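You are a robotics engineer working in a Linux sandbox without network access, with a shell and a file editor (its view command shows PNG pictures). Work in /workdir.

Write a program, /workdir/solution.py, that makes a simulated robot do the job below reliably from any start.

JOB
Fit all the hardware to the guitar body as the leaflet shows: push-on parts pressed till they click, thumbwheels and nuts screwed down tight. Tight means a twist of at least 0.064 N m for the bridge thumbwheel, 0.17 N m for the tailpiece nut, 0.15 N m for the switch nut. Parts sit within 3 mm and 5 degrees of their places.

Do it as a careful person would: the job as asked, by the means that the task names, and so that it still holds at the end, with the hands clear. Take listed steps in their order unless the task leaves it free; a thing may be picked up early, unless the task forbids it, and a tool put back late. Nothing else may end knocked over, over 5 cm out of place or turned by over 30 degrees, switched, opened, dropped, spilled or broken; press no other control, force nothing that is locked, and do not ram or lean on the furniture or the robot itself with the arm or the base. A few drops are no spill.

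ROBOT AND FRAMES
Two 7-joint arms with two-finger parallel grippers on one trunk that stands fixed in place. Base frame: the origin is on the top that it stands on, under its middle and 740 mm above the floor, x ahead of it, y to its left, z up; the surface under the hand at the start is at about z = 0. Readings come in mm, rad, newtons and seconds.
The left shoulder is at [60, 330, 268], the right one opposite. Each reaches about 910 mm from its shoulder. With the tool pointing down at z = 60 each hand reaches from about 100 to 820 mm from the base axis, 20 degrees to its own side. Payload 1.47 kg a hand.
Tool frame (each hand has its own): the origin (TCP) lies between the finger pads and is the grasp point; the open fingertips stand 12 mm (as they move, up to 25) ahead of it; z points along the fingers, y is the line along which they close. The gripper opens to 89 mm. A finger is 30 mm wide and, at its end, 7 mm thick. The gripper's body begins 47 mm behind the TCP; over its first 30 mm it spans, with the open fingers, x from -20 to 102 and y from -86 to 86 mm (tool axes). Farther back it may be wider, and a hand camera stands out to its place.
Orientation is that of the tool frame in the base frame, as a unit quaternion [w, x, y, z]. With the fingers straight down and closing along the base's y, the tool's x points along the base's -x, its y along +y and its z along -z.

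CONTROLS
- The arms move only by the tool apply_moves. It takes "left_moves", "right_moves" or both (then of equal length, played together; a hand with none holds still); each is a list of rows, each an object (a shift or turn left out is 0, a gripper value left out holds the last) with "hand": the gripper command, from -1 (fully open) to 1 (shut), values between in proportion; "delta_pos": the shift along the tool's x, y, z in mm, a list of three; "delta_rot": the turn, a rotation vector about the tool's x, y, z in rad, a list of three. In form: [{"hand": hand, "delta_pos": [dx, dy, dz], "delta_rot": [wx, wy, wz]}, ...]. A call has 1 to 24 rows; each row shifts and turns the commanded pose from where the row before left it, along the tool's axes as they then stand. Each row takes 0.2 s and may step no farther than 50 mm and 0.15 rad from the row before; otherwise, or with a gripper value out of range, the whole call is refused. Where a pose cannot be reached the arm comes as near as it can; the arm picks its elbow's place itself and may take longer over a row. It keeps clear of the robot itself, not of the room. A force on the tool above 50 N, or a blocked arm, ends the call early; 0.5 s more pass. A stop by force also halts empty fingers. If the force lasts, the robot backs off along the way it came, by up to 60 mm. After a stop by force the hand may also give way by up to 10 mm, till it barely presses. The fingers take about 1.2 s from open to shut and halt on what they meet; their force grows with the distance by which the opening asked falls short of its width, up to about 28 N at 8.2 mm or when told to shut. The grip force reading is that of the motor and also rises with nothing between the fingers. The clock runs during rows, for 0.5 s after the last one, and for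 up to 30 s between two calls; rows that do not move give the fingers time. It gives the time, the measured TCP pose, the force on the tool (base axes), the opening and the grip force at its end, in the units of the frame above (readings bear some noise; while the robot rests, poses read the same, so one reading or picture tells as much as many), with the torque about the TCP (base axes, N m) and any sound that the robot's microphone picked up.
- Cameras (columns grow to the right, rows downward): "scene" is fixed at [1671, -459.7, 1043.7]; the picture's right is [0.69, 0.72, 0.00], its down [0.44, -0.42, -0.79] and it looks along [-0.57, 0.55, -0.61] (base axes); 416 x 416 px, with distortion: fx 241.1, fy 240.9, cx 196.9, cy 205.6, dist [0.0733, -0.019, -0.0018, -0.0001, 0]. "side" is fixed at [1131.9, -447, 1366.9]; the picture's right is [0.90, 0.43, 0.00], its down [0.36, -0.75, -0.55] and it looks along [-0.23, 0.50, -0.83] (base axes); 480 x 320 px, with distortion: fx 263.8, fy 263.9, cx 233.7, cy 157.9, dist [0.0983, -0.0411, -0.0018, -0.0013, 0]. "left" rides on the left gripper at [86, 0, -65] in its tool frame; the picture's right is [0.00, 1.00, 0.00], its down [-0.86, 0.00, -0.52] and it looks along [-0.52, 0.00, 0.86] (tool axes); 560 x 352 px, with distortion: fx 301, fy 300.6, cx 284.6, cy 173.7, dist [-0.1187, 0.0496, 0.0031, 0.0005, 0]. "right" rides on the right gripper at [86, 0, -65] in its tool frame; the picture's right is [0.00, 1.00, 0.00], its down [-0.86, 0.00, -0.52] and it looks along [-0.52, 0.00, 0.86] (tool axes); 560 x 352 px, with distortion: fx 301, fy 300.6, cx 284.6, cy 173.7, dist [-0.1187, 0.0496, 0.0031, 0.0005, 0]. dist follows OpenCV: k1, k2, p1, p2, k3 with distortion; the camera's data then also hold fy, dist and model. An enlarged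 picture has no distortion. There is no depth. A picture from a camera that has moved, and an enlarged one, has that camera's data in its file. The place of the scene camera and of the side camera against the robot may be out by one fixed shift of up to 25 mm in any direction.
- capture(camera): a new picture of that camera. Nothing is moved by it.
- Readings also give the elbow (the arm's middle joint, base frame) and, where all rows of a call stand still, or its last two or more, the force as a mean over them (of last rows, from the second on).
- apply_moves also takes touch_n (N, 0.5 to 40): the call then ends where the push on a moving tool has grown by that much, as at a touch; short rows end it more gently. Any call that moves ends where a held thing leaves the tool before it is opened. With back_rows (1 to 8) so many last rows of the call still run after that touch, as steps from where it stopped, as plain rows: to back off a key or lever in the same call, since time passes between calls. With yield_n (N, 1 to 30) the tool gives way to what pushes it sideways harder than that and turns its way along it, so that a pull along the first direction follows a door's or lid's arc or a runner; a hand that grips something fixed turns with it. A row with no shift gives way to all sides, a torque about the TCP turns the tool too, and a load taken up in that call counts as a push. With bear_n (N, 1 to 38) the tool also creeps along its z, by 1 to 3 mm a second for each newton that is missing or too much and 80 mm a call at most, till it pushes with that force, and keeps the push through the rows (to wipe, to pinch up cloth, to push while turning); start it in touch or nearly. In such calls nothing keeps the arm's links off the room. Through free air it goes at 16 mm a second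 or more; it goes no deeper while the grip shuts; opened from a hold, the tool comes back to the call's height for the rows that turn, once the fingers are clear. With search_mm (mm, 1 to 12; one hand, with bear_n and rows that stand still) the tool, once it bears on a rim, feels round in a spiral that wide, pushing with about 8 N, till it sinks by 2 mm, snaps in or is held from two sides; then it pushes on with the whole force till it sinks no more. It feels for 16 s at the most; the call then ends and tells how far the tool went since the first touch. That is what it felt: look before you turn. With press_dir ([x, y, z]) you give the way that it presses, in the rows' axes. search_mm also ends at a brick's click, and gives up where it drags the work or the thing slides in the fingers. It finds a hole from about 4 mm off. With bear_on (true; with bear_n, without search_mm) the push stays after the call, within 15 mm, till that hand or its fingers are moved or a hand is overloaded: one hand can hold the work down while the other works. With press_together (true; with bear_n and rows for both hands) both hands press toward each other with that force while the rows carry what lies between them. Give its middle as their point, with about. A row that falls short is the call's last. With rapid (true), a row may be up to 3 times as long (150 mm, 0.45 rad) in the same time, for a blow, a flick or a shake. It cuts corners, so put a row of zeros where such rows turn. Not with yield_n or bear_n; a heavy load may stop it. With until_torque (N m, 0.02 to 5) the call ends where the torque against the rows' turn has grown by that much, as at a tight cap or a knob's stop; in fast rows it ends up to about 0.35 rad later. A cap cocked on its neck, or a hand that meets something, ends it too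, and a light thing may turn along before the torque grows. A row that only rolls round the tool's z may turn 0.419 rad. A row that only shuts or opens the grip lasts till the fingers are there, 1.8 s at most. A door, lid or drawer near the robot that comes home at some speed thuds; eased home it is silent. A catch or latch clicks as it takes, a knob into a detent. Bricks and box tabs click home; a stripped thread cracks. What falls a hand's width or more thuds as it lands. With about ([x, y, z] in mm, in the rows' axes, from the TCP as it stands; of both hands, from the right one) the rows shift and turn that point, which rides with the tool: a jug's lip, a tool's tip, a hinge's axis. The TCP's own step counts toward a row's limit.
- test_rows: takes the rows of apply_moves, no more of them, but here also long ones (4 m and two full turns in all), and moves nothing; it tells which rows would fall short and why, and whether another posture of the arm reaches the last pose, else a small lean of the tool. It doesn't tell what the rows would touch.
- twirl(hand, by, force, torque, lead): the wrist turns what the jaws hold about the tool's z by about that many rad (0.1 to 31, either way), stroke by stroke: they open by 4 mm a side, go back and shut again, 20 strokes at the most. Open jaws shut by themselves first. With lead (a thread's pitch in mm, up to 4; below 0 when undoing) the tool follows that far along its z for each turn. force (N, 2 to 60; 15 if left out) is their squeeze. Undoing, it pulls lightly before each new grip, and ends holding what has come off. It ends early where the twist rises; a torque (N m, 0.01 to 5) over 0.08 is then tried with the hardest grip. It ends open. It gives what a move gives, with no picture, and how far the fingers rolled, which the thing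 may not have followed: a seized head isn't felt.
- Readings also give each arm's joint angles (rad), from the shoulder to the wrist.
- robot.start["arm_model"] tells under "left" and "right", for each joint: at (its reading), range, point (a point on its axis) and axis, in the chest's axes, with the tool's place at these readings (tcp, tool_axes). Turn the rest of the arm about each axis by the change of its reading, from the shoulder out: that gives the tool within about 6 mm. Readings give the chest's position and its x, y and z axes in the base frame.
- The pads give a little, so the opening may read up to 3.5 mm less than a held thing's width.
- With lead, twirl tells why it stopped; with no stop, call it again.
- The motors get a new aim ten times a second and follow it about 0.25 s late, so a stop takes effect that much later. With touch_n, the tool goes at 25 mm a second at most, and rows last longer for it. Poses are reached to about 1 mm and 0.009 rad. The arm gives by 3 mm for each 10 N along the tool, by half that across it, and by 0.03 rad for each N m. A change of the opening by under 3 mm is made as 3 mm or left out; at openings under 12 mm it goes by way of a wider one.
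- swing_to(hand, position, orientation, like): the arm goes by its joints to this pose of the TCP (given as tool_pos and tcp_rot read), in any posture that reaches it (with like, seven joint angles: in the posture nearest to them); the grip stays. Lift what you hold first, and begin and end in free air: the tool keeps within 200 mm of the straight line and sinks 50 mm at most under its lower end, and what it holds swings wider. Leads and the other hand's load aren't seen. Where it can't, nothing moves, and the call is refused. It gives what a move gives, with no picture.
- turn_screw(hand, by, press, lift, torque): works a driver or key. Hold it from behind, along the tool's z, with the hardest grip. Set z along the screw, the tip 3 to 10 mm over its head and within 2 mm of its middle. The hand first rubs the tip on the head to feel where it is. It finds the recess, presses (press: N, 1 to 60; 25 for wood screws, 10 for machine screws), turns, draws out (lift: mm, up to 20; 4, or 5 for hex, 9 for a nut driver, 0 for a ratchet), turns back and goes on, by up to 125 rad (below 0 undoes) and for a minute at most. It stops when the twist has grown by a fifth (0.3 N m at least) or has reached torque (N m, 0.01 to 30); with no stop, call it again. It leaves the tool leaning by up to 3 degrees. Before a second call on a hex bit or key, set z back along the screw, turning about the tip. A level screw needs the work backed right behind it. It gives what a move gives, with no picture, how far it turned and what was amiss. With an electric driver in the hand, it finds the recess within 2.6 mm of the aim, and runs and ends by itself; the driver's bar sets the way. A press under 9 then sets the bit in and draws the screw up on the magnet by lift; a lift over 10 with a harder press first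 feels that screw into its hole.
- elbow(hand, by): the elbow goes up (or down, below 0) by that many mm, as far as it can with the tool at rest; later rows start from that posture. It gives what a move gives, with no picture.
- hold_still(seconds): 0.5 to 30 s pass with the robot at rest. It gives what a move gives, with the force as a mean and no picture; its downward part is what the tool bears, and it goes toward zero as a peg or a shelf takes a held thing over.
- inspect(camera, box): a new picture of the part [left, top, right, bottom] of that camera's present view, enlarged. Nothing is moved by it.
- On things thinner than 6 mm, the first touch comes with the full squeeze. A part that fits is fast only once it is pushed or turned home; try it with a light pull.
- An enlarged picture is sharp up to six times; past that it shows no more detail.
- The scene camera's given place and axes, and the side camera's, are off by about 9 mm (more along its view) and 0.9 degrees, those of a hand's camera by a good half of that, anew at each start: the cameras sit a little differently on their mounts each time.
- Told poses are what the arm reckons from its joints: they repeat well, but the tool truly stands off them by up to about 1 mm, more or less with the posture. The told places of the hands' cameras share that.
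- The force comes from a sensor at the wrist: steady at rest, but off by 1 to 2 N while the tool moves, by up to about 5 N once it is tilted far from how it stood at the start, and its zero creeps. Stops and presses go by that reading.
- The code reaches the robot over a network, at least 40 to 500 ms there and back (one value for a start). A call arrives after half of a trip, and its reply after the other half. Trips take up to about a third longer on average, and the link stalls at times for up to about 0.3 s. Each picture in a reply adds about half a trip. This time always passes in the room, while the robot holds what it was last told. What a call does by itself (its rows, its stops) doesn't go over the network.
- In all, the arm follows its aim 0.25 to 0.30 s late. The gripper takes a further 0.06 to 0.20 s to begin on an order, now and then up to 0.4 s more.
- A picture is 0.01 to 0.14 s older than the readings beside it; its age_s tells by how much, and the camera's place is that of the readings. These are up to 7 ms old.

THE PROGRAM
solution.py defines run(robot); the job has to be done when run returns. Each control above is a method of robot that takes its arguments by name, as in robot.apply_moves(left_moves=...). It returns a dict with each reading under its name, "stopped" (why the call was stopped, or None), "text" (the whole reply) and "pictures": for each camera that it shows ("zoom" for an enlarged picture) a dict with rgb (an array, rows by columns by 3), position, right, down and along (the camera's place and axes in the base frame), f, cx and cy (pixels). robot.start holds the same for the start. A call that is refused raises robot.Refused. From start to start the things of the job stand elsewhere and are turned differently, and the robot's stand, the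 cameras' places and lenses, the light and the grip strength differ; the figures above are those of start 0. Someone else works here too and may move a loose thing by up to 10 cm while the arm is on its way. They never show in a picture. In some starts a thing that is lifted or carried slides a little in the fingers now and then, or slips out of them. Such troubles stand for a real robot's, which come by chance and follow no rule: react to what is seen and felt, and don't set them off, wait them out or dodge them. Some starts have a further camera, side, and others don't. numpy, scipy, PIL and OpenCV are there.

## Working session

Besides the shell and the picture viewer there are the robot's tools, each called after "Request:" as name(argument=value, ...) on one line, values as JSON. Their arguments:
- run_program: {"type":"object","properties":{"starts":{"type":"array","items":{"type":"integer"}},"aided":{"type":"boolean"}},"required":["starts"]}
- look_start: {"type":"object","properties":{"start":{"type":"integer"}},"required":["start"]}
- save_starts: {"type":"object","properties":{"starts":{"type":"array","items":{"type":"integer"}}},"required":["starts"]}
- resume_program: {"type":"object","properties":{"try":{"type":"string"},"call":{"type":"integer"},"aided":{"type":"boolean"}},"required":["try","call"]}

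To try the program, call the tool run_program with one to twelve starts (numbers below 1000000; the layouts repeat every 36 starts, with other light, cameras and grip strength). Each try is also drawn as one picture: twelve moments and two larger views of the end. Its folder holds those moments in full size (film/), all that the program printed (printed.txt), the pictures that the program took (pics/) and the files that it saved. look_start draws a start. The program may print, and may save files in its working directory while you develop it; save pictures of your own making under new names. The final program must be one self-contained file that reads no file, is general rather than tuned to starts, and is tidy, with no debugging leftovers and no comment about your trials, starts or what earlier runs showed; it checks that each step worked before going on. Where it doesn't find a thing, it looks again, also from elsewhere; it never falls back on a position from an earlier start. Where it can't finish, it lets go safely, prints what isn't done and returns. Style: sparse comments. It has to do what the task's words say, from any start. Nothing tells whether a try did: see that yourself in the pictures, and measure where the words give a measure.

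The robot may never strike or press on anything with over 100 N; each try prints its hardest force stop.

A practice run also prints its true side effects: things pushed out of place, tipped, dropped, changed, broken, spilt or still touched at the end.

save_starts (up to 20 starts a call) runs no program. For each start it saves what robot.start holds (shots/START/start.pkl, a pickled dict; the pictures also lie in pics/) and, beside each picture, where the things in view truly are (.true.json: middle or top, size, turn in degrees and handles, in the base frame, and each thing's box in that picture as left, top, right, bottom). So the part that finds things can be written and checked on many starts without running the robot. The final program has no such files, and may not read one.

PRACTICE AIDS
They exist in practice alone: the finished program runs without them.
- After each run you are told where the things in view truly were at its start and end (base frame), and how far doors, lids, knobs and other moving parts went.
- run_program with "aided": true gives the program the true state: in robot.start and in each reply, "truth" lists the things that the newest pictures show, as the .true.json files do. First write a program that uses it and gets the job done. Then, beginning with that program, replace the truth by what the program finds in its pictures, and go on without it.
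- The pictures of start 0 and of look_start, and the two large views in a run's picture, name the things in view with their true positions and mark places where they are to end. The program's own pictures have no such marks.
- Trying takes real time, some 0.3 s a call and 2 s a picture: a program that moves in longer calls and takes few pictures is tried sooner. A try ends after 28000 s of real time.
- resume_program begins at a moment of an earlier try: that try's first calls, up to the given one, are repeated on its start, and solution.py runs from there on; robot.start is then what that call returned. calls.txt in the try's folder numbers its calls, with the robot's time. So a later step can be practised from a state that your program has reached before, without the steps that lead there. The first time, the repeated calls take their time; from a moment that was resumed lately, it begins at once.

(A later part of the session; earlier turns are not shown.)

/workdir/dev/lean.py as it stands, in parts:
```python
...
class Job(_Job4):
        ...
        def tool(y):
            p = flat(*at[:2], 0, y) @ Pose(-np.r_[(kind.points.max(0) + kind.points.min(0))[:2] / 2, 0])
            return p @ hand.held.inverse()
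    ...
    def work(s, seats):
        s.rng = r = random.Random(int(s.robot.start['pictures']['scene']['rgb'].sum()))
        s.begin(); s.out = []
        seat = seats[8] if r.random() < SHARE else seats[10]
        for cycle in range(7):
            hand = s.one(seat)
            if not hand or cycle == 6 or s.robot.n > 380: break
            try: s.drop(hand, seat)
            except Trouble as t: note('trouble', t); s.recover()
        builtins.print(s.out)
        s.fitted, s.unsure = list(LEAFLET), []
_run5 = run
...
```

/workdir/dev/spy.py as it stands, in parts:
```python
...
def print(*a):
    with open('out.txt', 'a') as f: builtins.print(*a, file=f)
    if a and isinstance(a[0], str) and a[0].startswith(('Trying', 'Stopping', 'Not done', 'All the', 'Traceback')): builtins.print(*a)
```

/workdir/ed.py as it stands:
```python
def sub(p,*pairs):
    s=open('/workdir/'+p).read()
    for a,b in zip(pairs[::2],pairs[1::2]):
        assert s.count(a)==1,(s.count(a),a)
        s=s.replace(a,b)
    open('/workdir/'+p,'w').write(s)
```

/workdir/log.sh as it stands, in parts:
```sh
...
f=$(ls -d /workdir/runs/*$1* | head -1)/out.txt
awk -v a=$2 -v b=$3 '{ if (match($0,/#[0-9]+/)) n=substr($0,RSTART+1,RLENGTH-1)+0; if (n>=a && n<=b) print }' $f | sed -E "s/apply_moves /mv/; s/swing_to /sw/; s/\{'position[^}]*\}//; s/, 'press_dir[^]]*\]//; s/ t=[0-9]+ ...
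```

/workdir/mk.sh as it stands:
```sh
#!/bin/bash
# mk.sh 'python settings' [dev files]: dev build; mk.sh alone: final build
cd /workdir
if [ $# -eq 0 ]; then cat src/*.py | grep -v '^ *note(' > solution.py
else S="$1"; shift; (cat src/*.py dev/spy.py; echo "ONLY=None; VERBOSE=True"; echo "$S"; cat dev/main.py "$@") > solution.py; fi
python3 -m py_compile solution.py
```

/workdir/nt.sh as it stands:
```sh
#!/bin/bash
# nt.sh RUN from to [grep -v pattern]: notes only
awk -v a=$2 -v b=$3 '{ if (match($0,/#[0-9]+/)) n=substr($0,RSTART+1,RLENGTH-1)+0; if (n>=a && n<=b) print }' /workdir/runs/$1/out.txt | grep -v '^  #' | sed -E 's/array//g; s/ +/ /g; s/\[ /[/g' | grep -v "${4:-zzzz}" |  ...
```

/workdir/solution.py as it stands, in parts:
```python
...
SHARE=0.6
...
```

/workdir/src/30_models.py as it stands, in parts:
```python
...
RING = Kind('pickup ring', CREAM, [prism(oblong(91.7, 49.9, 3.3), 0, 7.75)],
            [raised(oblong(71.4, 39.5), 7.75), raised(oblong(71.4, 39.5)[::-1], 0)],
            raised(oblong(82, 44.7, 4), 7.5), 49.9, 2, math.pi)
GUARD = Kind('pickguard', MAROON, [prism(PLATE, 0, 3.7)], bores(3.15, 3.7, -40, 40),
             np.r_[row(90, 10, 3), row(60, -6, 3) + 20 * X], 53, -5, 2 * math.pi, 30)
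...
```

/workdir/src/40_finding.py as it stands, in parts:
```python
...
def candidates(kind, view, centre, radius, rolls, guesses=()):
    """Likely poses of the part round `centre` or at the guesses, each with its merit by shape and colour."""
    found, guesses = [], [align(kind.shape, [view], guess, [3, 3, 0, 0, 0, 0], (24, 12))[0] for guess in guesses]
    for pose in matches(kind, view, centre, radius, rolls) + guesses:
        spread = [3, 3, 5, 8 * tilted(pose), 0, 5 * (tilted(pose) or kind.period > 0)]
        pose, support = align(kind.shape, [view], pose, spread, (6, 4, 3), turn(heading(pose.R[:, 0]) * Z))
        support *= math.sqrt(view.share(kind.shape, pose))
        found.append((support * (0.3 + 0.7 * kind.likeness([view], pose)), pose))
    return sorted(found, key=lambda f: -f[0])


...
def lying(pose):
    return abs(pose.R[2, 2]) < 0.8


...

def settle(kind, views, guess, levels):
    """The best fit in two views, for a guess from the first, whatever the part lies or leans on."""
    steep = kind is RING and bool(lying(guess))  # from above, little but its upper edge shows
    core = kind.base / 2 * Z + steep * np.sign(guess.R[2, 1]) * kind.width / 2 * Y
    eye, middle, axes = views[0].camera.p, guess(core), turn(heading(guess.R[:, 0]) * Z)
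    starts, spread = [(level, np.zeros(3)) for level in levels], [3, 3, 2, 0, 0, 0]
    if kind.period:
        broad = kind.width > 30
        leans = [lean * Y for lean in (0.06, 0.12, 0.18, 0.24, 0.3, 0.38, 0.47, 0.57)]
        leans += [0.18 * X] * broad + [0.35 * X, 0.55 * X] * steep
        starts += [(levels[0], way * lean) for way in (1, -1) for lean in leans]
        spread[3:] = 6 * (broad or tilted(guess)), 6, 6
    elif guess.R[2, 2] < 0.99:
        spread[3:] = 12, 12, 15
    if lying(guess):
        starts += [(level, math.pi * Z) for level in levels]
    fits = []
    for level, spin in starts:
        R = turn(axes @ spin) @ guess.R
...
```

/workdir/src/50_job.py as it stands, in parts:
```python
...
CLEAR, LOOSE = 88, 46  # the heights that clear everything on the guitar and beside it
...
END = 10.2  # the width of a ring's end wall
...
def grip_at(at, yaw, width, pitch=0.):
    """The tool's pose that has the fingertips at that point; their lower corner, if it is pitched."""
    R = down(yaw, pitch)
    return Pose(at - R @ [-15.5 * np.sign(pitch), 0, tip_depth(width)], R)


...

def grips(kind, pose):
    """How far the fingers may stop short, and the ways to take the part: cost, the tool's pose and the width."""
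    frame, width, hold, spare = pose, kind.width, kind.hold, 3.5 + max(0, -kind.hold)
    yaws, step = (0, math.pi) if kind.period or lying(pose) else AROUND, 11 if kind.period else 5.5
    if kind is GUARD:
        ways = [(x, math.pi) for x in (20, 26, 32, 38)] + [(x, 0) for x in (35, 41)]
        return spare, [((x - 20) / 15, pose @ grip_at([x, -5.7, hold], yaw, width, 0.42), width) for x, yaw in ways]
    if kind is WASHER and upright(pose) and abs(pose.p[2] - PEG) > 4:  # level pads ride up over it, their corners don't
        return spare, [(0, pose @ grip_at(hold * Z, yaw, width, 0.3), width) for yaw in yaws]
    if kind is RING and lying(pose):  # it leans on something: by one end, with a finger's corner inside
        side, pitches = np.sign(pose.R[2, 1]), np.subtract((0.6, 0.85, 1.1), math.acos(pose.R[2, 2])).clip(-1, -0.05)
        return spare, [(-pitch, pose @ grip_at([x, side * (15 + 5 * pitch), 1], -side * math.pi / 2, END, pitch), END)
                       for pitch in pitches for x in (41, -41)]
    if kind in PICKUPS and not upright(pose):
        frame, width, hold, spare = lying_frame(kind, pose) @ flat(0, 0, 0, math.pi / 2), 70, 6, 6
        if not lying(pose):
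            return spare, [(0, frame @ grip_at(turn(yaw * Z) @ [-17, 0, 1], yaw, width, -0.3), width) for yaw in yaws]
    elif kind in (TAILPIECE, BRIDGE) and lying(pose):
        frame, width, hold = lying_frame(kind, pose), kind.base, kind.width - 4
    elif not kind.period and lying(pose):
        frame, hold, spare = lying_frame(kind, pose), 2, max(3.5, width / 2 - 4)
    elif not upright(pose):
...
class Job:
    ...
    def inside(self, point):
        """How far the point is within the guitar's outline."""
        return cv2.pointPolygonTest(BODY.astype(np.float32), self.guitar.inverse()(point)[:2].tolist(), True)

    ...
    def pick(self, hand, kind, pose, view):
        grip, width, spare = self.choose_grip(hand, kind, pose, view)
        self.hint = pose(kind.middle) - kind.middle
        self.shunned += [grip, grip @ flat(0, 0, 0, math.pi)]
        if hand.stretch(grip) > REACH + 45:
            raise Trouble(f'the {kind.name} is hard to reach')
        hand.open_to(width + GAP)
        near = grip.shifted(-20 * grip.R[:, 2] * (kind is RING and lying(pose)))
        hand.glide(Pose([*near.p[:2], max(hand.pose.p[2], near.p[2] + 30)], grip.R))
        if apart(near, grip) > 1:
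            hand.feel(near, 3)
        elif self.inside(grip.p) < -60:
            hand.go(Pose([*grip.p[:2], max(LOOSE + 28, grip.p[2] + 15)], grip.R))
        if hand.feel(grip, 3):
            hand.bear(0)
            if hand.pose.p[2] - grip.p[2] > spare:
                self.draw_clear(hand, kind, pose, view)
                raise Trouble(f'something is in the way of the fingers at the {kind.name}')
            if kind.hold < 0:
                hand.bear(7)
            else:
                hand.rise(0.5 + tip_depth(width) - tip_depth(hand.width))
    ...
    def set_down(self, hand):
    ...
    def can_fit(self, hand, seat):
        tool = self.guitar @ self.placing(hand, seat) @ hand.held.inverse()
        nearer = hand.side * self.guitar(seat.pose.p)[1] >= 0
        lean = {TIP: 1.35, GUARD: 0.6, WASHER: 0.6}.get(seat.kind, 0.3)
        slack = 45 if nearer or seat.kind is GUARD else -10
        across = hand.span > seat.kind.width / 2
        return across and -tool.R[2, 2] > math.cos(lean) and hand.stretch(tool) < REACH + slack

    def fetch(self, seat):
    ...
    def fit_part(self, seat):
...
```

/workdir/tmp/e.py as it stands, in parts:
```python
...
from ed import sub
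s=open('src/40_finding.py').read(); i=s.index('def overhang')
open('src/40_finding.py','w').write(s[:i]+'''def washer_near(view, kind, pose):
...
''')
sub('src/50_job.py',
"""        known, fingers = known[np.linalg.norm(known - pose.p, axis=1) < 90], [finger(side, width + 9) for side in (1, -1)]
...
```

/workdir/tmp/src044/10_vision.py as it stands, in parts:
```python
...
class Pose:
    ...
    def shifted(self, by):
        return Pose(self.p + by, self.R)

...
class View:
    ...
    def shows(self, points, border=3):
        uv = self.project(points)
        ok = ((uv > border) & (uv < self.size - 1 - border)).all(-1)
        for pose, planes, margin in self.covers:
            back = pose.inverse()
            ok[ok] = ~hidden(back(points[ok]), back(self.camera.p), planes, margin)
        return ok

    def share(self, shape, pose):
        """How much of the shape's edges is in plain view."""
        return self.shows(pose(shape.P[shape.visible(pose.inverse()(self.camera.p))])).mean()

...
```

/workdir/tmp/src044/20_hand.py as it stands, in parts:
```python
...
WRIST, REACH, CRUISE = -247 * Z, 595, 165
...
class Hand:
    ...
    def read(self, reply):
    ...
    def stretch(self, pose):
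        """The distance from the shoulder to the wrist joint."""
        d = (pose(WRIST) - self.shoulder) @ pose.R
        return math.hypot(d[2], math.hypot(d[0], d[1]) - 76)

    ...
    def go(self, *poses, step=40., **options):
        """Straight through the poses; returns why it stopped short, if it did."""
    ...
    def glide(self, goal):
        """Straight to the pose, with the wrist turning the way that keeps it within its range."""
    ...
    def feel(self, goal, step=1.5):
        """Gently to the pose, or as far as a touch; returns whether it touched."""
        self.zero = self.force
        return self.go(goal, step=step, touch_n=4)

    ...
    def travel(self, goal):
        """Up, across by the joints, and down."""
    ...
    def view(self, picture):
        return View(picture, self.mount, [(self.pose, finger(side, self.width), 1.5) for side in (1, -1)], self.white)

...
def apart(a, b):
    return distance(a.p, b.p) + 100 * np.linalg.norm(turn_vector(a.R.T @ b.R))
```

```bash
cd /workdir; for f in $(grep -l "leant" runs/0*/out.txt); do echo "$f $(grep -o "leant on something, up to [0-9]* N" $f | grep -o "[0-9]*" | sort -n | tail -1) | $(grep -o "hardest press[^']*" $f | tail -1) | $(grep "leant" $f | head -1 | sed -E "s/\{[^}]*\}//; s/F=.*e=/e=/; s/\['.*//; s/STOP.*//; s/t=[0-9]+//" | cut -c1-80)"; done
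python3 - <<'E'
import glob,re
# lowest elbow while the guard is put on, per start
out=[]
for f in sorted(glob.glob('/workdir/runs/0[34][0-9]_*/out.txt')):
    t=open(f).read()
    m=re.search(r'== pickguard(.*?)== switch washer',t,re.S)
    if not m: continue
    r=[(int(e),p) for p,e in re.findall(r' r .*?p=\[([^\]]*)\].*? e=(\d+)/',m.group(1)) if float(p.split(',')[1])>-100]
    if r: out.append((min(r),'leant' in m.group(1),f.split('/')[3]))
print(len(out))
for o in sorted(out)[:14]: print(o)
E
```

```text
runs/027_start114/out.txt 14 |  |   #78  twirl l  p=[494.3, -157.4, 71.0] e=420/0.6 
runs/027_start123/out.txt 35 |  |   #601  apply_moves l  p=[423.5, 26.7, 131.5] e=484/-1.5 
runs/027_start128/out.txt 5 |  |   #111  twirl l  p=[552.5, -44.6, 67.9] e=448/0.5 
runs/027_start133/out.txt 34 |  |   #536  apply_moves l  p=[419.1, 166.4, 120.9] e=394/-1.5 
runs/027_start134/out.txt 7 |  |   #341  apply_moves r  p=[611.8, -461.4, 49.3] e=490/0.0  
runs/031_start150/out.txt 17 |  |   #78  twirl l  p=[495.8, -157.7, 70.1] e=418/0.5 
runs/031_start156/out.txt 13 |  |   #216  twirl l  p=[541.2, -104.6, 86.3] e=421/0.7  
runs/031_start163/out.txt 14 |  |   #419  apply_moves r  p=[631.9, 124.0, 77.2] e=391/0.1 
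runs/035_start173/out.txt 51 | hardest press of base, trunk or arm so far: 50 N |   #478  apply_moves l  p=[646.2, 94.1, 115.0] e=354/-0.1 
runs/035_start188/out.txt 14 |  |   #645  swing_to r  p=[662.0, -502.8, 165.2] e=482/0.0  
runs/037_start217/out.txt 9 |  |   #1680  apply_moves l  p=[631.1, 495.6, 27.9] e=457/0.4  
runs/038_start231/out.txt 14 |  |   #443  swing_to r  p=[499.5, -466.6, 164.9] e=558/0.0  
runs/044_start307/out.txt 9 |  |   #488  apply_moves r  p=[632.5, 138.9, 78.4] e=392/0.1 
runs/045_start303/out.txt 7 |  |   #239  swing_to r  p=[499.1, -467.4, 164.8] e=558/0.1  
runs/045_start305/out.txt 51 | hardest press of base, trunk or arm so far: 48 N |   #89  apply_moves r  p=[576.5, -337.0, 115.8] e=377/-0.4  
54
((373, '614.5, 95.5, 79.3'), False, '037_start215')
((391, '631.9, 124.0, 77.2'), True, '031_start163')
((392, '632.5, 138.9, 78.4'), True, '044_start307')
((408, '631.1, 120.1, 78.4'), False, '035_start199')
((417, '605.8, 120.0, 73.2'), False, '031_start169')
((423, '576.7, -23.2, 78.4'), False, '037_start210')
((423, '624.2, 100.5, 72.7'), False, '038_start230')
((423, '629.2, 100.4, 79.3'), False, '044_start302')
((424, '578.7, 87.9, 79.2'), False, '037_start217')
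((425, '587.6, 73.6, 80.0'), False, '037_start218')
((426, '587.7, 73.1, 79.6'), False, '035_start182')
((427, '601.8, 110.2, 73.0'), False, '031_start164')
((427, '602.8, 111.2, 77.6'), False, '031_start151')
((427, '616.8, 101.3, 78.6'), False, '035_start179')
```

```bash
cd /workdir; ./nt.sh 035_start173 430 482 | grep -v "above\|guitar" | head -14; grep -E "^  #4(6[89]|7[0-9]) " runs/035_start173/out.txt | sed -E "s/apply_moves /mv/; s/swing_to /sw/; s/\{'position[^}]*\}//; s/ t=[0-9]+//; s/F=.*e=/e=/; s/\['.*//; s/STOP.*//; s/\{.*\}//; s/ +/ /g" | paste -sd'|'; python3 - <<'E'
import glob,re
# every move with a low elbow in the latest whole runs
for f in sorted(glob.glob('/workdir/runs/044_*/out.txt')):
    part=''; low={}
    for l in open(f):
        if '== ' in l: part=l.split('== ')[1].split('[')[0].strip()
        m=re.search(r'#(\d+) t=\d+ \w+ ([lr]) .*?p=\[([^\]]*)\].*? e=(\d+)/',l)
        if m and int(m.group(4))<430: low[part,m.group(2)]=min(low.get((part,m.group(2)),(999,)),(int(m.group(4)),[round(float(x)) for x in m.group(3).split(',')]))
    print(f.split('/')[3][-3:],{k:v for k,v in low.items()})
E
```

```text
#432 probe [0. 0.] off [-0.82 -0.38] proud -1.2
#442 pressed 23 heard True proud 0.6
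#447 check proud [0.03 0.06 0.01] support 0.87 colour 1.0
#447 == pickguard [52. -78. 50.]
#447 lead pickguard [416.77 -326.14 15.57] 0.88
#450 grip own 0.0 crowd 0.95 clash 0.0 strain 0.12 roll 1.55
#454 identify pickguard 0.9 [] [415.39 -326.28 19.85] tilt 0.0
#454 grip own 0.0 crowd 0.98 clash 0.0 strain 0.12 roll 1.55
Trying again: the right hand was stopped on its way (stopped in row 12 (right hand): the held thing left the tool; the commanded pose is now
#470 lead pickguard [639.65 77.61 39.3 ] 0.9
#472 grip own 0.0 crowd 1.42 clash 5.52 strain 1.73 roll 2.13
#476 identify pickguard 0.88 [] [638.74 76.61 45.35] tilt 0.25
#476 grip own 0.0 crowd 1.14 clash 1.64 strain 7.53 roll 2.07
Trying again: the left hand was stopped on its way (stopped in row 4 (left hand): the arm was blocked (upper arm on something outside); the 
 #468 swl p=[556.2, 76.0, 348.7] e=563/0.1 | #471 swl p=[593.0, 98.1, 205.3] e=551/-0.0 | #473 mvl p=[593.1, 98.2, 205.0] e=551/-0.0 | #474 swl p=[640.1, 77.1, 165.8] e=478/-0.0 | #475 mvl p=[640.5, 77.8, 113.6] e=467/0.0 | #477 mvl p=[640.2, 77.7, 113.6] e=467/0.0 | #478 mvl p=[646.2, 94.1, 115.0] e=354/-0.1 | #479 mvl p=[647.4, 93.5, 154.2] e=333/-0.1 
301 {('black pickup', 'r'): (420, [668, -237, 49])}
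302 {('bridge', 'l'): (367, [298, 324, 248]), ('black pickup', 'r'): (415, [673, -263, 46]), ('pickguard', 'r'): (423, [629, 100, 79]), ('orange knob', 'r'): (429, [657, -51, 75])}
303 {}
304 {('bridge', 'l'): (393, [306, 257, 236]), ('black pickup', 'r'): (412, [684, -286, 46])}
305 {('switch tip', 'l'): (424, [444, -92, 71])}
306 {('bridge', 'l'): (404, [305, 243, 245])}
307 {('bridge', 'l'): (386, [308, 373, 238]), ('pickguard', 'r'): (392, [632, 139, 78]), ('orange knob', 'r'): (413, [664, -28, 75])}
308 {('bridge', 'l'): (385, [311, 319, 232])}
309 {}
310 {}
311 {}
312 {}
```

```bash
cd /workdir; python3 - <<'E'
from ed import sub
sub('src/40_finding.py', '''        support *= math.sqrt(view.share(kind.shape, pose))
        found.append''', '''        support *= math.sqrt(view.share(kind.shape, pose)) * (0.75 if steep(kind, pose) else 1)
        found.append''',
'''    steep = kind is RING and bool(lying(guess))  # from above, little but its upper edge shows
    core = kind.base / 2 * Z + steep * np.sign(guess.R[2, 1]) * kind.width / 2 * Y
''', '''    core = kind.base / 2 * Z + steep(kind, guess) * np.sign(guess.R[2, 1]) * kind.width / 2 * Y
''', "[0.35 * X, 0.55 * X] * steep\n", "[0.35 * X, 0.55 * X] * steep(kind, guess)\n",
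'''def settle(kind''', '''def steep(kind, pose):
    """Whether it is a ring that leans on something; from above, little but its upper edge then shows."""
    return kind is RING and bool(lying(pose))


def settle(kind''')
sub('src/50_job.py', '''        ways = [(x, math.pi) for x in (20, 26, 32, 38)] + [(x, 0) for x in (35, 41)]
        return spare, [((x - 20) / 15, pose @ grip_at([x, -5.7, hold], yaw, width, 0.42), width) for x, yaw in ways]
''', '''        ways = [(x, math.pi) for x in (20, 26, 32, 38)] + [(x, 0) for x in (35, 41)]
        ways = [((x - 20) / 15, pose @ grip_at([x, -5.7, hold], yaw, width, 0.42), width) for x, yaw in ways]
        ends = [(4, pose @ grip_at([x, y, hold], yaw - 0.165, across, 0.42), across)
                for x, y, across in ((-20, 2.4, 36.5), (-38, 5.4, 30.5)) for yaw in (0, math.pi)]
        return spare, ways + ends  # by its narrow end it can be taken to where there is room
''', '''    if kind is RING and lying(pose):  # it leans on something: by one end, with a finger's corner inside
        side, pitches = np.sign(pose.R[2, 1]), np.subtract((0.6, 0.85, 1.1), math.acos(pose.R[2, 2])).clip(-1, -0.05)
        return spare, [(-pitch, pose @ grip_at([x, side * (15 + 5 * pitch), 1], -side * math.pi / 2, END, pitch), END)
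                       for pitch in pitches for x in (41, -41)]
''', '''    if steep(kind, pose):
        return spare, steep_grips(pose)
''', '''def grips(kind, pose):''', '''def steep_grips(pose):
    """Takes a leaning ring with the pads' corners: by its sides if it stands on an end, else by an end's wall."""
    ways, (x_up, y_up) = [], np.sign(pose.R[2, :2])
    for lean in (0.6, 0.85, 1.1):
        pitch = min(-0.05, lean - math.acos(pose.R[2, 2]))
        if abs(pose.R[2, 0]) > abs(pose.R[2, 1]):
            spots, yaw, width = [[x_up * x, 0, 1] for x in (5, 20)], (1 + x_up) * math.pi / 2, RING.width
        else:
            spots, yaw, width = [[x, y_up * (15 + 5 * pitch), 1] for x in (41, -41)], -y_up * math.pi / 2, END
        ways += [(lean, pose @ grip_at(spot, yaw, width, pitch), width) for spot in spots]
    return ways


def grips(kind, pose):''',
'''        near = grip.shifted(-20 * grip.R[:, 2] * (kind is RING and lying(pose)))
        hand.glide(Pose([*near.p[:2], max(hand.pose.p[2], near.p[2] + 30)], grip.R))
        if apart(near, grip) > 1:
            hand.feel(near, 3)
        elif self.inside(grip.p) < -60:
            hand.go(Pose([*grip.p[:2], max(LOOSE + 28, grip.p[2] + 15)], grip.R))
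''', '''        if steep(kind, pose):
            near = grip @ Pose(-20 * Z)
            hand.travel(Pose([*near.p[:2], CLEAR + 26], grip.R))
            hand.feel(near, 3)
        else:
            hand.glide(Pose([*grip.p[:2], max(hand.pose.p[2], grip.p[2] + 30)], grip.R))
            if self.inside(grip.p) < -60:
                hand.go(Pose([*grip.p[:2], max(LOOSE + 28, grip.p[2] + 15)], grip.R))
''',
'''        slack = 45 if nearer or seat.kind is GUARD else -10
        across = hand.span > seat.kind.width / 2
        return across and -tool.R[2, 2] > math.cos(lean) and hand.stretch(tool) < REACH + slack
''', '''        across = hand.span > 0.8 * seat.kind.width or seat.kind not in (RING, GUARD) and hand.span > seat.kind.width / 2
        return across and -tool.R[2, 2] > math.cos(lean) and hand.stretch(tool) < REACH + (45 if nearer else -10)
''')
sub('src/50_job.py', "across = hand.span > 0.8 * seat.kind.width or seat.kind not in (RING, GUARD) and hand.span > seat.kind.width / 2", "across = hand.span > seat.kind.width - 8")
sub('dev/lean.py', "        seat = seats[8] if r.random() < SHARE else seats[10]\n", "        seat = seats[8] if r.random() < SHARE else seats[10]\n        s.go_on = seat is seats[10]\n",
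"            if not hand or cycle == 6 or s.robot.n > 380: break\n", "            if not hand or cycle == 6 or s.robot.n > 330: break\n",
"        builtins.print(s.out)\n", """        if hand and s.go_on:
            s.set_down(hand)
            try: s.fit_part(seat); s.out.append('fitted ' + str(not s.unsure))
            except (Trouble, Lost) as t: s.out.append(str(t))
        builtins.print(s.out)
""")
E
./mk.sh 'SHARE=0.35' dev/lean.py; awk 'length>120' src/*.py | grep -v "note("
```

```text
(no output)
```

Request:
run_program(starts=[304,307,308,309,310,311])

```text
start 304: the program crashed; ended at 385 s after 205 calls; force stops 0; side effects: none; picture: runs/046_start304/film.png
truly, at the start (base frame, mm): guitar body middle [518.0, -31.0, 35.0], turned 90.0 degrees; saddle bridge middle [356.0, 247.0, 12.0], turned 129.0 degrees; tailpiece middle [438.0, 377.0, 15.0], turned 90.0 degrees; switch washer middle [520.0, 255.0, 19.0], turned 90.0 degrees; black pickup middle [668.0, -288.0, 21.0], turned -78.0 degrees; pickup ring middle [546.0, -309.0, 12.0], turned -16.0 degrees; cream pickup middle [613.0, -411.0, 22.0], turned 82.0 degrees; pickup ring middle [499.0, -427.0, 12.0], turned 99.0 degrees; bridge thumbwheel middle [520.0, 315.0, 12.0], turned 90.0 degrees; tailpiece nut middle [464.0, 255.0, 16.0], turned 90.0 degrees; bridge thumbwheel middle [520.0, 373.0, 12.0], turned 90.0 degrees; tailpiece nut middle [464.0, 311.0, 16.0], turned 90.0 degrees; volume knob middle [443.0, 451.0, 9.0], turned 59.0 degrees; volume knob middle [387.0, 444.0, 9.0], turned -10.0 degrees; tone knob middle [590.0, 338.0, 17.0], turned -127.0 degrees; tone knob middle [583.0, 266.0, 17.0], turned 118.0 degrees
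truly, at the end (base frame, mm): guitar body middle [518.0, -31.0, 35.0], turned 90.0 degrees; saddle bridge middle [356.0, 247.0, 12.0], turned 129.0 degrees; tailpiece middle [438.0, 377.0, 15.0], turned 90.0 degrees; switch washer middle [520.0, 255.0, 19.0], turned 90.0 degrees; black pickup middle [670.0, -288.0, 21.0], turned -79.0 degrees; pickup ring middle [548.0, -309.0, 12.0], turned -16.0 degrees; cream pickup middle [614.0, -411.0, 22.0], turned 82.0 degrees; pickup ring middle [500.0, -427.0, 12.0], turned 99.0 degrees; pickguard middle [427.0, -257.0, 8.0], turned -21.0 degrees; pickup board middle [521.0, -365.0, 9.0], turned 90.0 degrees; fittings board middle [520.0, 315.0, 12.0], turned 90.0 degrees
['pickguar ok 0 #59', 'pickguar FAIL 5 #76']
All the hardware is fitted.
Traceback (most recent call last):
  File "solution.py", line 1786, in run
    raise SystemError('harness: not a solution')
SystemError: harness: not a solution

start 307: the program crashed; ended at 631 s after 326 calls; force stops 0; side effects: none; picture: runs/046_start307/film.png
truly, at the start (base frame, mm): guitar body middle [544.0, 44.0, 35.0], turned 90.0 degrees; saddle bridge middle [358.0, 381.0, 13.0], turned 105.0 degrees; tailpiece middle [438.0, 427.0, 15.0], turned 90.0 degrees; switch washer middle [520.0, 305.0, 19.0], turned 90.0 degrees; black pickup middle [628.0, -245.0, 22.0], turned 134.0 degrees; pickup ring middle [528.0, -242.0, 12.0], turned -82.0 degrees; cream pickup middle [621.0, -366.0, 22.0], turned 84.0 degrees; pickup ring middle [496.0, -370.0, 12.0], turned 165.0 degrees; bridge thumbwheel middle [520.0, 365.0, 12.0], turned 90.0 degrees; tailpiece nut middle [430.0, 316.0, 16.0], turned 141.0 degrees; bridge thumbwheel middle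 [520.0, 423.0, 12.0], turned 90.0 degrees; tailpiece nut middle [464.0, 361.0, 16.0], turned 90.0 degrees; volume knob middle [630.0, 305.0, 17.0], turned 90.0 degrees; volume knob middle [458.0, 522.0, 9.0], turned -64.0 degrees; tone knob middle [630.0, 365.0, 17.0], turned 90.0 degrees; tone knob middle [582.0, 491.0, 9.0], turned 125.0 degrees
truly, at the end (base frame, mm): 
['pickup r ok 0 #58', 'pickup r ok 0 #75', 'pickup r ok 1 #98', 'pickup r ok 0 #168', 'pickup r ok 0 #212', 'pickup r ok 0 #251', 'pickup r ok 0 #274']
All the hardware is fitted.
Traceback (most recent call last):
  File "solution.py", line 1786, in run
    raise SystemError('harness: not a solution')
SystemError: harness: not a solution

start 308: the program crashed; ended at 672 s after 357 calls; force stops 0; side effects: none; picture: runs/046_start308/film.png
truly, at the start (base frame, mm): guitar body middle [517.0, 31.0, 35.0], turned 89.0 degrees; saddle bridge middle [363.0, 318.0, 13.0], turned 93.0 degrees; tailpiece middle [415.0, 406.0, 15.0], turned 98.0 degrees; switch washer middle [520.0, 305.0, 19.0], turned 90.0 degrees; black pickup middle [654.0, -234.0, 22.0], turned -107.0 degrees; pickup ring middle [515.0, -270.0, 12.0], turned 88.0 degrees; cream pickup middle [618.0, -360.0, 22.0], turned 83.0 degrees; pickup ring middle [499.0, -419.0, 11.0], turned 27.0 degrees; bridge thumbwheel middle [520.0, 365.0, 12.0], turned 90.0 degrees; tailpiece nut middle [464.0, 305.0, 16.0], turned 90.0 degrees; bridge thumbwheel middle [494.0, 427.0, 12.0], turned 82.0 degrees; tailpiece nut middle [464.0, 361.0, 16.0], turned 90.0 degrees; volume knob middle [608.0, 530.0, 9.0], turned 131.0 degrees; volume knob middle [630.0, 425.0, 17.0], turned 90.0 degrees; tone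 knob middle [562.0, 517.0, 9.0], turned -84.0 degrees; tone knob middle [414.0, 507.0, 9.0], turned 178.0 degrees
truly, at the end (base frame, mm): guitar body middle [517.0, 31.0, 35.0], turned 89.0 degrees; saddle bridge middle [363.0, 318.0, 13.0], turned 93.0 degrees; tailpiece middle [415.0, 406.0, 15.0], turned 98.0 degrees; switch washer middle [520.0, 305.0, 19.0], turned 90.0 degrees; black pickup middle [654.0, -234.0, 22.0], turned -107.0 degrees; pickup ring middle [516.0, -280.0, 12.0], turned 89.0 degrees; cream pickup middle [619.0, -361.0, 22.0], turned 83.0 degrees; pickup ring middle [500.0, -420.0, 11.0], turned 27.0 degrees; volume knob middle [630.0, 425.0, 17.0], turned 90.0 degrees; pickguard middle [461.0, 34.0, 44.0], turned 93.0 degrees; fittings board middle [520.0, 365.0, 12.0], turned 90.0 degrees; pickup board middle [525.0, -317.0, 9.0], turned 91.0 degrees; guitar leaflet middle [209.0, 61.0, 133.0], turned 82.0 degrees
['pickguar ok 0 #59', 'pickguar ok 2 #75', 'pickguar ok 2 #121', 'pickguar ok 1 #305', 'the pickguard was not gripped']
All the hardware is fitted.
Traceback (most recent call last):
  File "solution.py", line 1786, in run
    raise SystemError('harness: not a solution')
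SystemError: harness: not a solution

start 309: the program crashed; ended at 393 s after 231 calls; force stops 0; side effects: none; picture: runs/046_start309/film.png
truly, at the start (base frame, mm): guitar body middle [538.0, -66.0, 35.0], turned 90.0 degrees; saddle bridge middle [378.0, 188.0, 15.0], turned 111.0 degrees; tailpiece middle [438.0, 327.0, 15.0], turned 90.0 degrees; switch washer middle [520.0, 205.0, 19.0], turned 90.0 degrees; black pickup middle [613.0, -369.0, 22.0], turned 96.0 degrees; pickup ring middle [511.0, -345.0, 12.0], turned 126.0 degrees; cream pickup middle [613.0, -461.0, 22.0], turned 82.0 degrees; pickup ring middle [521.0, -500.0, 12.0], turned 154.0 degrees; bridge thumbwheel middle [520.0, 265.0, 12.0], turned 90.0 degrees; tailpiece nut middle [464.0, 205.0, 16.0], turned 90.0 degrees; bridge thumbwheel middle [520.0, 323.0, 12.0], turned 90.0 degrees; tailpiece nut middle [464.0, 261.0, 16.0], turned 90.0 degrees; volume knob middle [606.0, 202.0, 17.0], turned 60.0 degrees; volume knob middle [449.0, 423.0, 9.0], turned -9.0 degrees; tone knob middle [495.0, 417.0, 9.0], turned 84.0 degrees; tone knob middle [618.0, 411.0, 9.0], turned 13.0 degrees
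truly, at the end (base frame, mm): guitar body middle [538.0, -66.0, 35.0], turned 90.0 degrees; saddle bridge middle [378.0, 188.0, 15.0], turned 111.0 degrees; tailpiece middle [438.0, 327.0, 15.0], turned 90.0 degrees; switch washer middle [520.0, 205.0, 19.0], turned 90.0 degrees; black pickup middle [614.0, -369.0, 22.0], turned 96.0 degrees; pickup ring middle [514.0, -340.0, 14.0], turned 125.0 degrees; cream pickup middle [614.0, -461.0, 22.0], turned 82.0 degrees; pickup ring middle [522.0, -500.0, 12.0], turned 154.0 degrees; volume knob middle [606.0, 202.0, 17.0], turned 60.0 degrees; pickguard middle [466.0, -299.0, 10.0], turned -8.0 degrees; pickup board middle [521.0, -415.0, 9.0], turned 90.0 degrees; fittings board middle [520.0, 265.0, 12.0], turned 90.0 degrees; guitar leaflet middle [218.0, -58.0, 133.0], turned 94.0 degrees
['pickguar ok 0 #58', 'pickguar LOST 0 #75']
All the hardware is fitted.
Traceback (most recent call last):
  File "solution.py", line 1786, in run
    raise SystemError('harness: not a solution')
SystemError: harness: not a solution

start 310: the program crashed; ended at 379 s after 186 calls; force stops 0; side effects: none; picture: runs/046_start310/film.png
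truly, at the start (base frame, mm): guitar body middle [527.0, -81.0, 35.0], turned 90.0 degrees; saddle bridge middle [359.0, 148.0, 7.0], turned -86.0 degrees; tailpiece middle [452.0, 341.0, 15.0], turned 159.0 degrees; switch washer middle [520.0, 205.0, 19.0], turned 90.0 degrees; black pickup middle [637.0, -354.0, 22.0], turned 171.0 degrees; pickup ring middle [512.0, -369.0, 12.0], turned 87.0 degrees; cream pickup middle [613.0, -461.0, 22.0], turned 82.0 degrees; pickup ring middle [513.0, -483.0, 12.0], turned -139.0 degrees; bridge thumbwheel middle [520.0, 265.0, 12.0], turned 90.0 degrees; tailpiece nut middle [464.0, 205.0, 16.0], turned 90.0 degrees; bridge thumbwheel middle [520.0, 323.0, 12.0], turned 90.0 degrees; tailpiece nut middle [464.0, 261.0, 16.0], turned 90.0 degrees; volume knob middle [608.0, 200.0, 17.0], turned -155.0 degrees; volume knob middle [510.0, 379.0, 9.0], turned -104.0 degrees; tone knob middle [634.0, 413.0, 9.0], turned -49.0 degrees; tone knob middle [581.0, 416.0, 9.0], turned 11.0 degrees
truly, at the end (base frame, mm): guitar body middle [527.0, -81.0, 35.0], turned 90.0 degrees; saddle bridge middle [359.0, 148.0, 7.0], turned -86.0 degrees; tailpiece middle [452.0, 341.0, 15.0], turned 159.0 degrees; switch washer middle [520.0, 205.0, 19.0], turned 90.0 degrees; black pickup middle [638.0, -354.0, 22.0], turned 171.0 degrees; pickup ring middle [513.0, -369.0, 12.0], turned 87.0 degrees; cream pickup middle [614.0, -461.0, 22.0], turned 82.0 degrees; pickup ring middle [514.0, -483.0, 12.0], turned -139.0 degrees; pickguard middle [525.0, -308.0, 17.0], turned 7.0 degrees; pickup board middle [521.0, -415.0, 9.0], turned 90.0 degrees; fittings board middle [520.0, 265.0, 12.0], turned 90.0 degrees; guitar leaflet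 middle [201.0, -75.0, 133.0], turned 90.0 degrees
['pickguar ok 0 #58', 'pickguar LOST 0 #76']
All the hardware is fitted.
Traceback (most recent call last):
  File "solution.py", line 1786, in run
    raise SystemError('harness: not a solution')
SystemError: harness: not a solution

start 311: the program crashed; ended at 532 s after 294 calls; force stops 0; side effects: none; picture: runs/046_start311/film.png
truly, at the start (base frame, mm): guitar body middle [515.0, -75.0, 35.0], turned 90.0 degrees; saddle bridge middle [403.0, 193.0, 16.0], turned -14.0 degrees; tailpiece middle [438.0, 327.0, 15.0], turned 90.0 degrees; switch washer middle [520.0, 205.0, 19.0], turned 90.0 degrees; black pickup middle [613.0, -369.0, 22.0], turned 96.0 degrees; pickup ring middle [512.0, -369.0, 12.0], turned 87.0 degrees; cream pickup middle [613.0, -461.0, 22.0], turned 82.0 degrees; pickup ring middle [500.0, -508.0, 12.0], turned 172.0 degrees; bridge thumbwheel middle [520.0, 265.0, 12.0], turned 90.0 degrees; tailpiece nut middle [464.0, 205.0, 16.0], turned 90.0 degrees; bridge thumbwheel middle [524.0, 343.0, 12.0], turned 0.0 degrees; tailpiece nut middle [455.0, 262.0, 16.0], turned 14.0 degrees; volume knob middle [449.0, 403.0, 9.0], turned 138.0 degrees; volume knob middle [606.0, 359.0, 17.0], turned 67.0 degrees; tone knob middle [573.0, 313.0, 17.0], turned -32.0 degrees; tone knob middle [575.0, 205.0, 17.0], turned 90.0 degrees
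truly, at the end (base frame, mm): guitar body middle [515.0, -75.0, 35.0], turned 90.0 degrees; saddle bridge middle [403.0, 193.0, 16.0], turned -14.0 degrees; tailpiece middle [438.0, 327.0, 15.0], turned 90.0 degrees; switch washer middle [520.0, 205.0, 19.0], turned 90.0 degrees; black pickup middle [613.0, -369.0, 22.0], turned 96.0 degrees; pickup ring middle [571.0, -314.0, 32.0], turned 91.0 degrees; cream pickup middle [613.0, -461.0, 22.0], turned 82.0 degrees; pickup ring middle [429.0, -84.0, 46.0], turned -1.0 degrees; tone knob middle [575.0, 205.0, 17.0], turned 90.0 degrees; pickguard middle [417.0, -409.0, 20.0], turned 90.0 degrees; pickup board middle [520.0, -415.0, 9.0], turned 90.0 degrees; fittings board middle [520.0, 265.0, 12.0], turned 90.0 degrees
['pickup r ok 0 #58', 'pickup r ok 0 #75', 'pickup r ok 0 #121', 'pickup r ok 0 #165', 'pickup r ok 0 #212', 'pickup r ok 0 #237', 'pickup r ok 0 #263']
All the hardware is fitted.
Traceback (most recent call last):
  File "solution.py", line 1786, in run
    raise SystemError('harness: not a solution')
SystemError: harness: not a solution
```

```bash
cd /workdir && ls && ls runs | tail -20 && wc -l src/*.py && diff -r tmp/src044 src
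```

```text
__pycache__
dev
ed.py
fp.py
log.sh
mk.sh
nt.sh
pic.py
pics
runs
shots
show.py
solution.py
src
start0
tmp
044_start305
044_start306
044_start307
044_start308
044_start309
044_start310
044_start311
044_start312
045_start301
045_start302
045_start303
045_start304
045_start305
045_start306
046_start304
046_start307
046_start308
046_start309
046_start310
046_start311
  281 src/10_vision.py
  235 src/20_hand.py
  165 src/30_models.py
  268 src/40_finding.py
  715 src/50_job.py
   12 src/90_run.py
 1676 total
diff -r tmp/src044/30_models.py src/30_models.py
136c136
<             raised(oblong(82, 44.7, 4), 7.5), 49.9, 2, math.pi, 30)
---
>             raised(oblong(82, 44.7, 4), 7.5), 49.9, 2, math.pi)
diff -r tmp/src044/40_finding.py src/40_finding.py
132c132
<         support *= math.sqrt(view.share(kind.shape, pose))
---
>         support *= math.sqrt(view.share(kind.shape, pose)) * (0.75 if steep(kind, pose) else 1)
193a194,198
> def steep(kind, pose):
>     """Whether it is a ring that leans on something; from above, little but its upper edge then shows."""
>     return kind is RING and bool(lying(pose))
> 
> 
196c201
<     core = kind.base / 2 * Z
---
>     core = kind.base / 2 * Z + steep(kind, guess) * np.sign(guess.R[2, 1]) * kind.width / 2 * Y
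201c206,207
<         leans = [0.06 * i * Y for i in range(1, 6)] + [0.18 * X] * broad
---
>         leans = [lean * Y for lean in (0.06, 0.12, 0.18, 0.24, 0.3, 0.38, 0.47, 0.57)]
>         leans += [0.18 * X] * broad + [0.35 * X, 0.55 * X] * steep(kind, guess)
252a259,260
>     if kind is RING and pose.R[2, 2] < 0:  # its faces look alike
>         pose = pose @ Pose(kind.height * Z, turn(math.pi * X))
diff -r tmp/src044/50_job.py src/50_job.py
8a9
> END = 10.2  # the width of a ring's end wall
33a35,47
> def steep_grips(pose):
>     """Takes a leaning ring with the pads' corners: by its sides if it stands on an end, else by an end's wall."""
>     ways, (x_up, y_up) = [], np.sign(pose.R[2, :2])
>     for lean in (0.6, 0.85, 1.1):
>         pitch = min(-0.05, lean - math.acos(pose.R[2, 2]))
>         if abs(pose.R[2, 0]) > abs(pose.R[2, 1]):
>             spots, yaw, width = [[x_up * x, 0, 1] for x in (5, 20)], (1 + x_up) * math.pi / 2, RING.width
>         else:
>             spots, yaw, width = [[x, y_up * (15 + 5 * pitch), 1] for x in (41, -41)], -y_up * math.pi / 2, END
>         ways += [(lean, pose @ grip_at(spot, yaw, width, pitch), width) for spot in spots]
>     return ways
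> 
> 
40c54,57
<         return spare, [((x - 20) / 15, pose @ grip_at([x, -5.7, hold], yaw, width, 0.42), width) for x, yaw in ways]
---
>         ways = [((x - 20) / 15, pose @ grip_at([x, -5.7, hold], yaw, width, 0.42), width) for x, yaw in ways]
>         ends = [(4, pose @ grip_at([x, y, hold], yaw - 0.165, across, 0.42), across)
>                 for x, y, across in ((-20, 2.4, 36.5), (-38, 5.4, 30.5)) for yaw in (0, math.pi)]
>         return spare, ways + ends  # by its narrow end it can be taken to where there is room
42a60,61
>     if steep(kind, pose):
>         return spare, steep_grips(pose)
57c76
<         ways += [(3, frame @ grip_at([x, 0, hold], yaw + math.pi / 2, 10.2), 10.2) for yaw in yaws for x in (41, -41)]
---
>         ways += [(3, frame @ grip_at([x, 0, hold], yaw + math.pi / 2, END), END) for yaw in yaws for x in (41, -41)]
318,320c337,344
<         hand.glide(Pose([*grip.p[:2], max(hand.pose.p[2], grip.p[2] + 30)], grip.R))
<         if self.inside(grip.p) < -60:
<             hand.go(Pose([*grip.p[:2], max(LOOSE + 28, grip.p[2] + 15)], grip.R))
---
>         if steep(kind, pose):
>             near = grip @ Pose(-20 * Z)
>             hand.travel(Pose([*near.p[:2], CLEAR + 26], grip.R))
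>             hand.feel(near, 3)
>         else:
>             hand.glide(Pose([*grip.p[:2], max(hand.pose.p[2], grip.p[2] + 30)], grip.R))
>             if self.inside(grip.p) < -60:
>                 hand.go(Pose([*grip.p[:2], max(LOOSE + 28, grip.p[2] + 15)], grip.R))
390c414,415
<             spot, yaw, roll = (STRIP, math.pi / 2, 0.7 * np.sign(pose.R[2, 1])) if lying(pose) else (relay, 0, 0)
---
>             topple = lying(pose) and kind is not RING
>             spot, yaw, roll = (STRIP, math.pi / 2, 0.7 * np.sign(pose.R[2, 1])) if topple else (relay, 0, 0)
441,443c466,467
<         slack = 45 if nearer or seat.kind is GUARD else -10
<         across = hand.span > seat.kind.width / 2
<         return across and -tool.R[2, 2] > math.cos(lean) and hand.stretch(tool) < REACH + slack
---
>         across = hand.span > seat.kind.width - 8
>         return across and -tool.R[2, 2] > math.cos(lean) and hand.stretch(tool) < REACH + (45 if nearer else -10)
```

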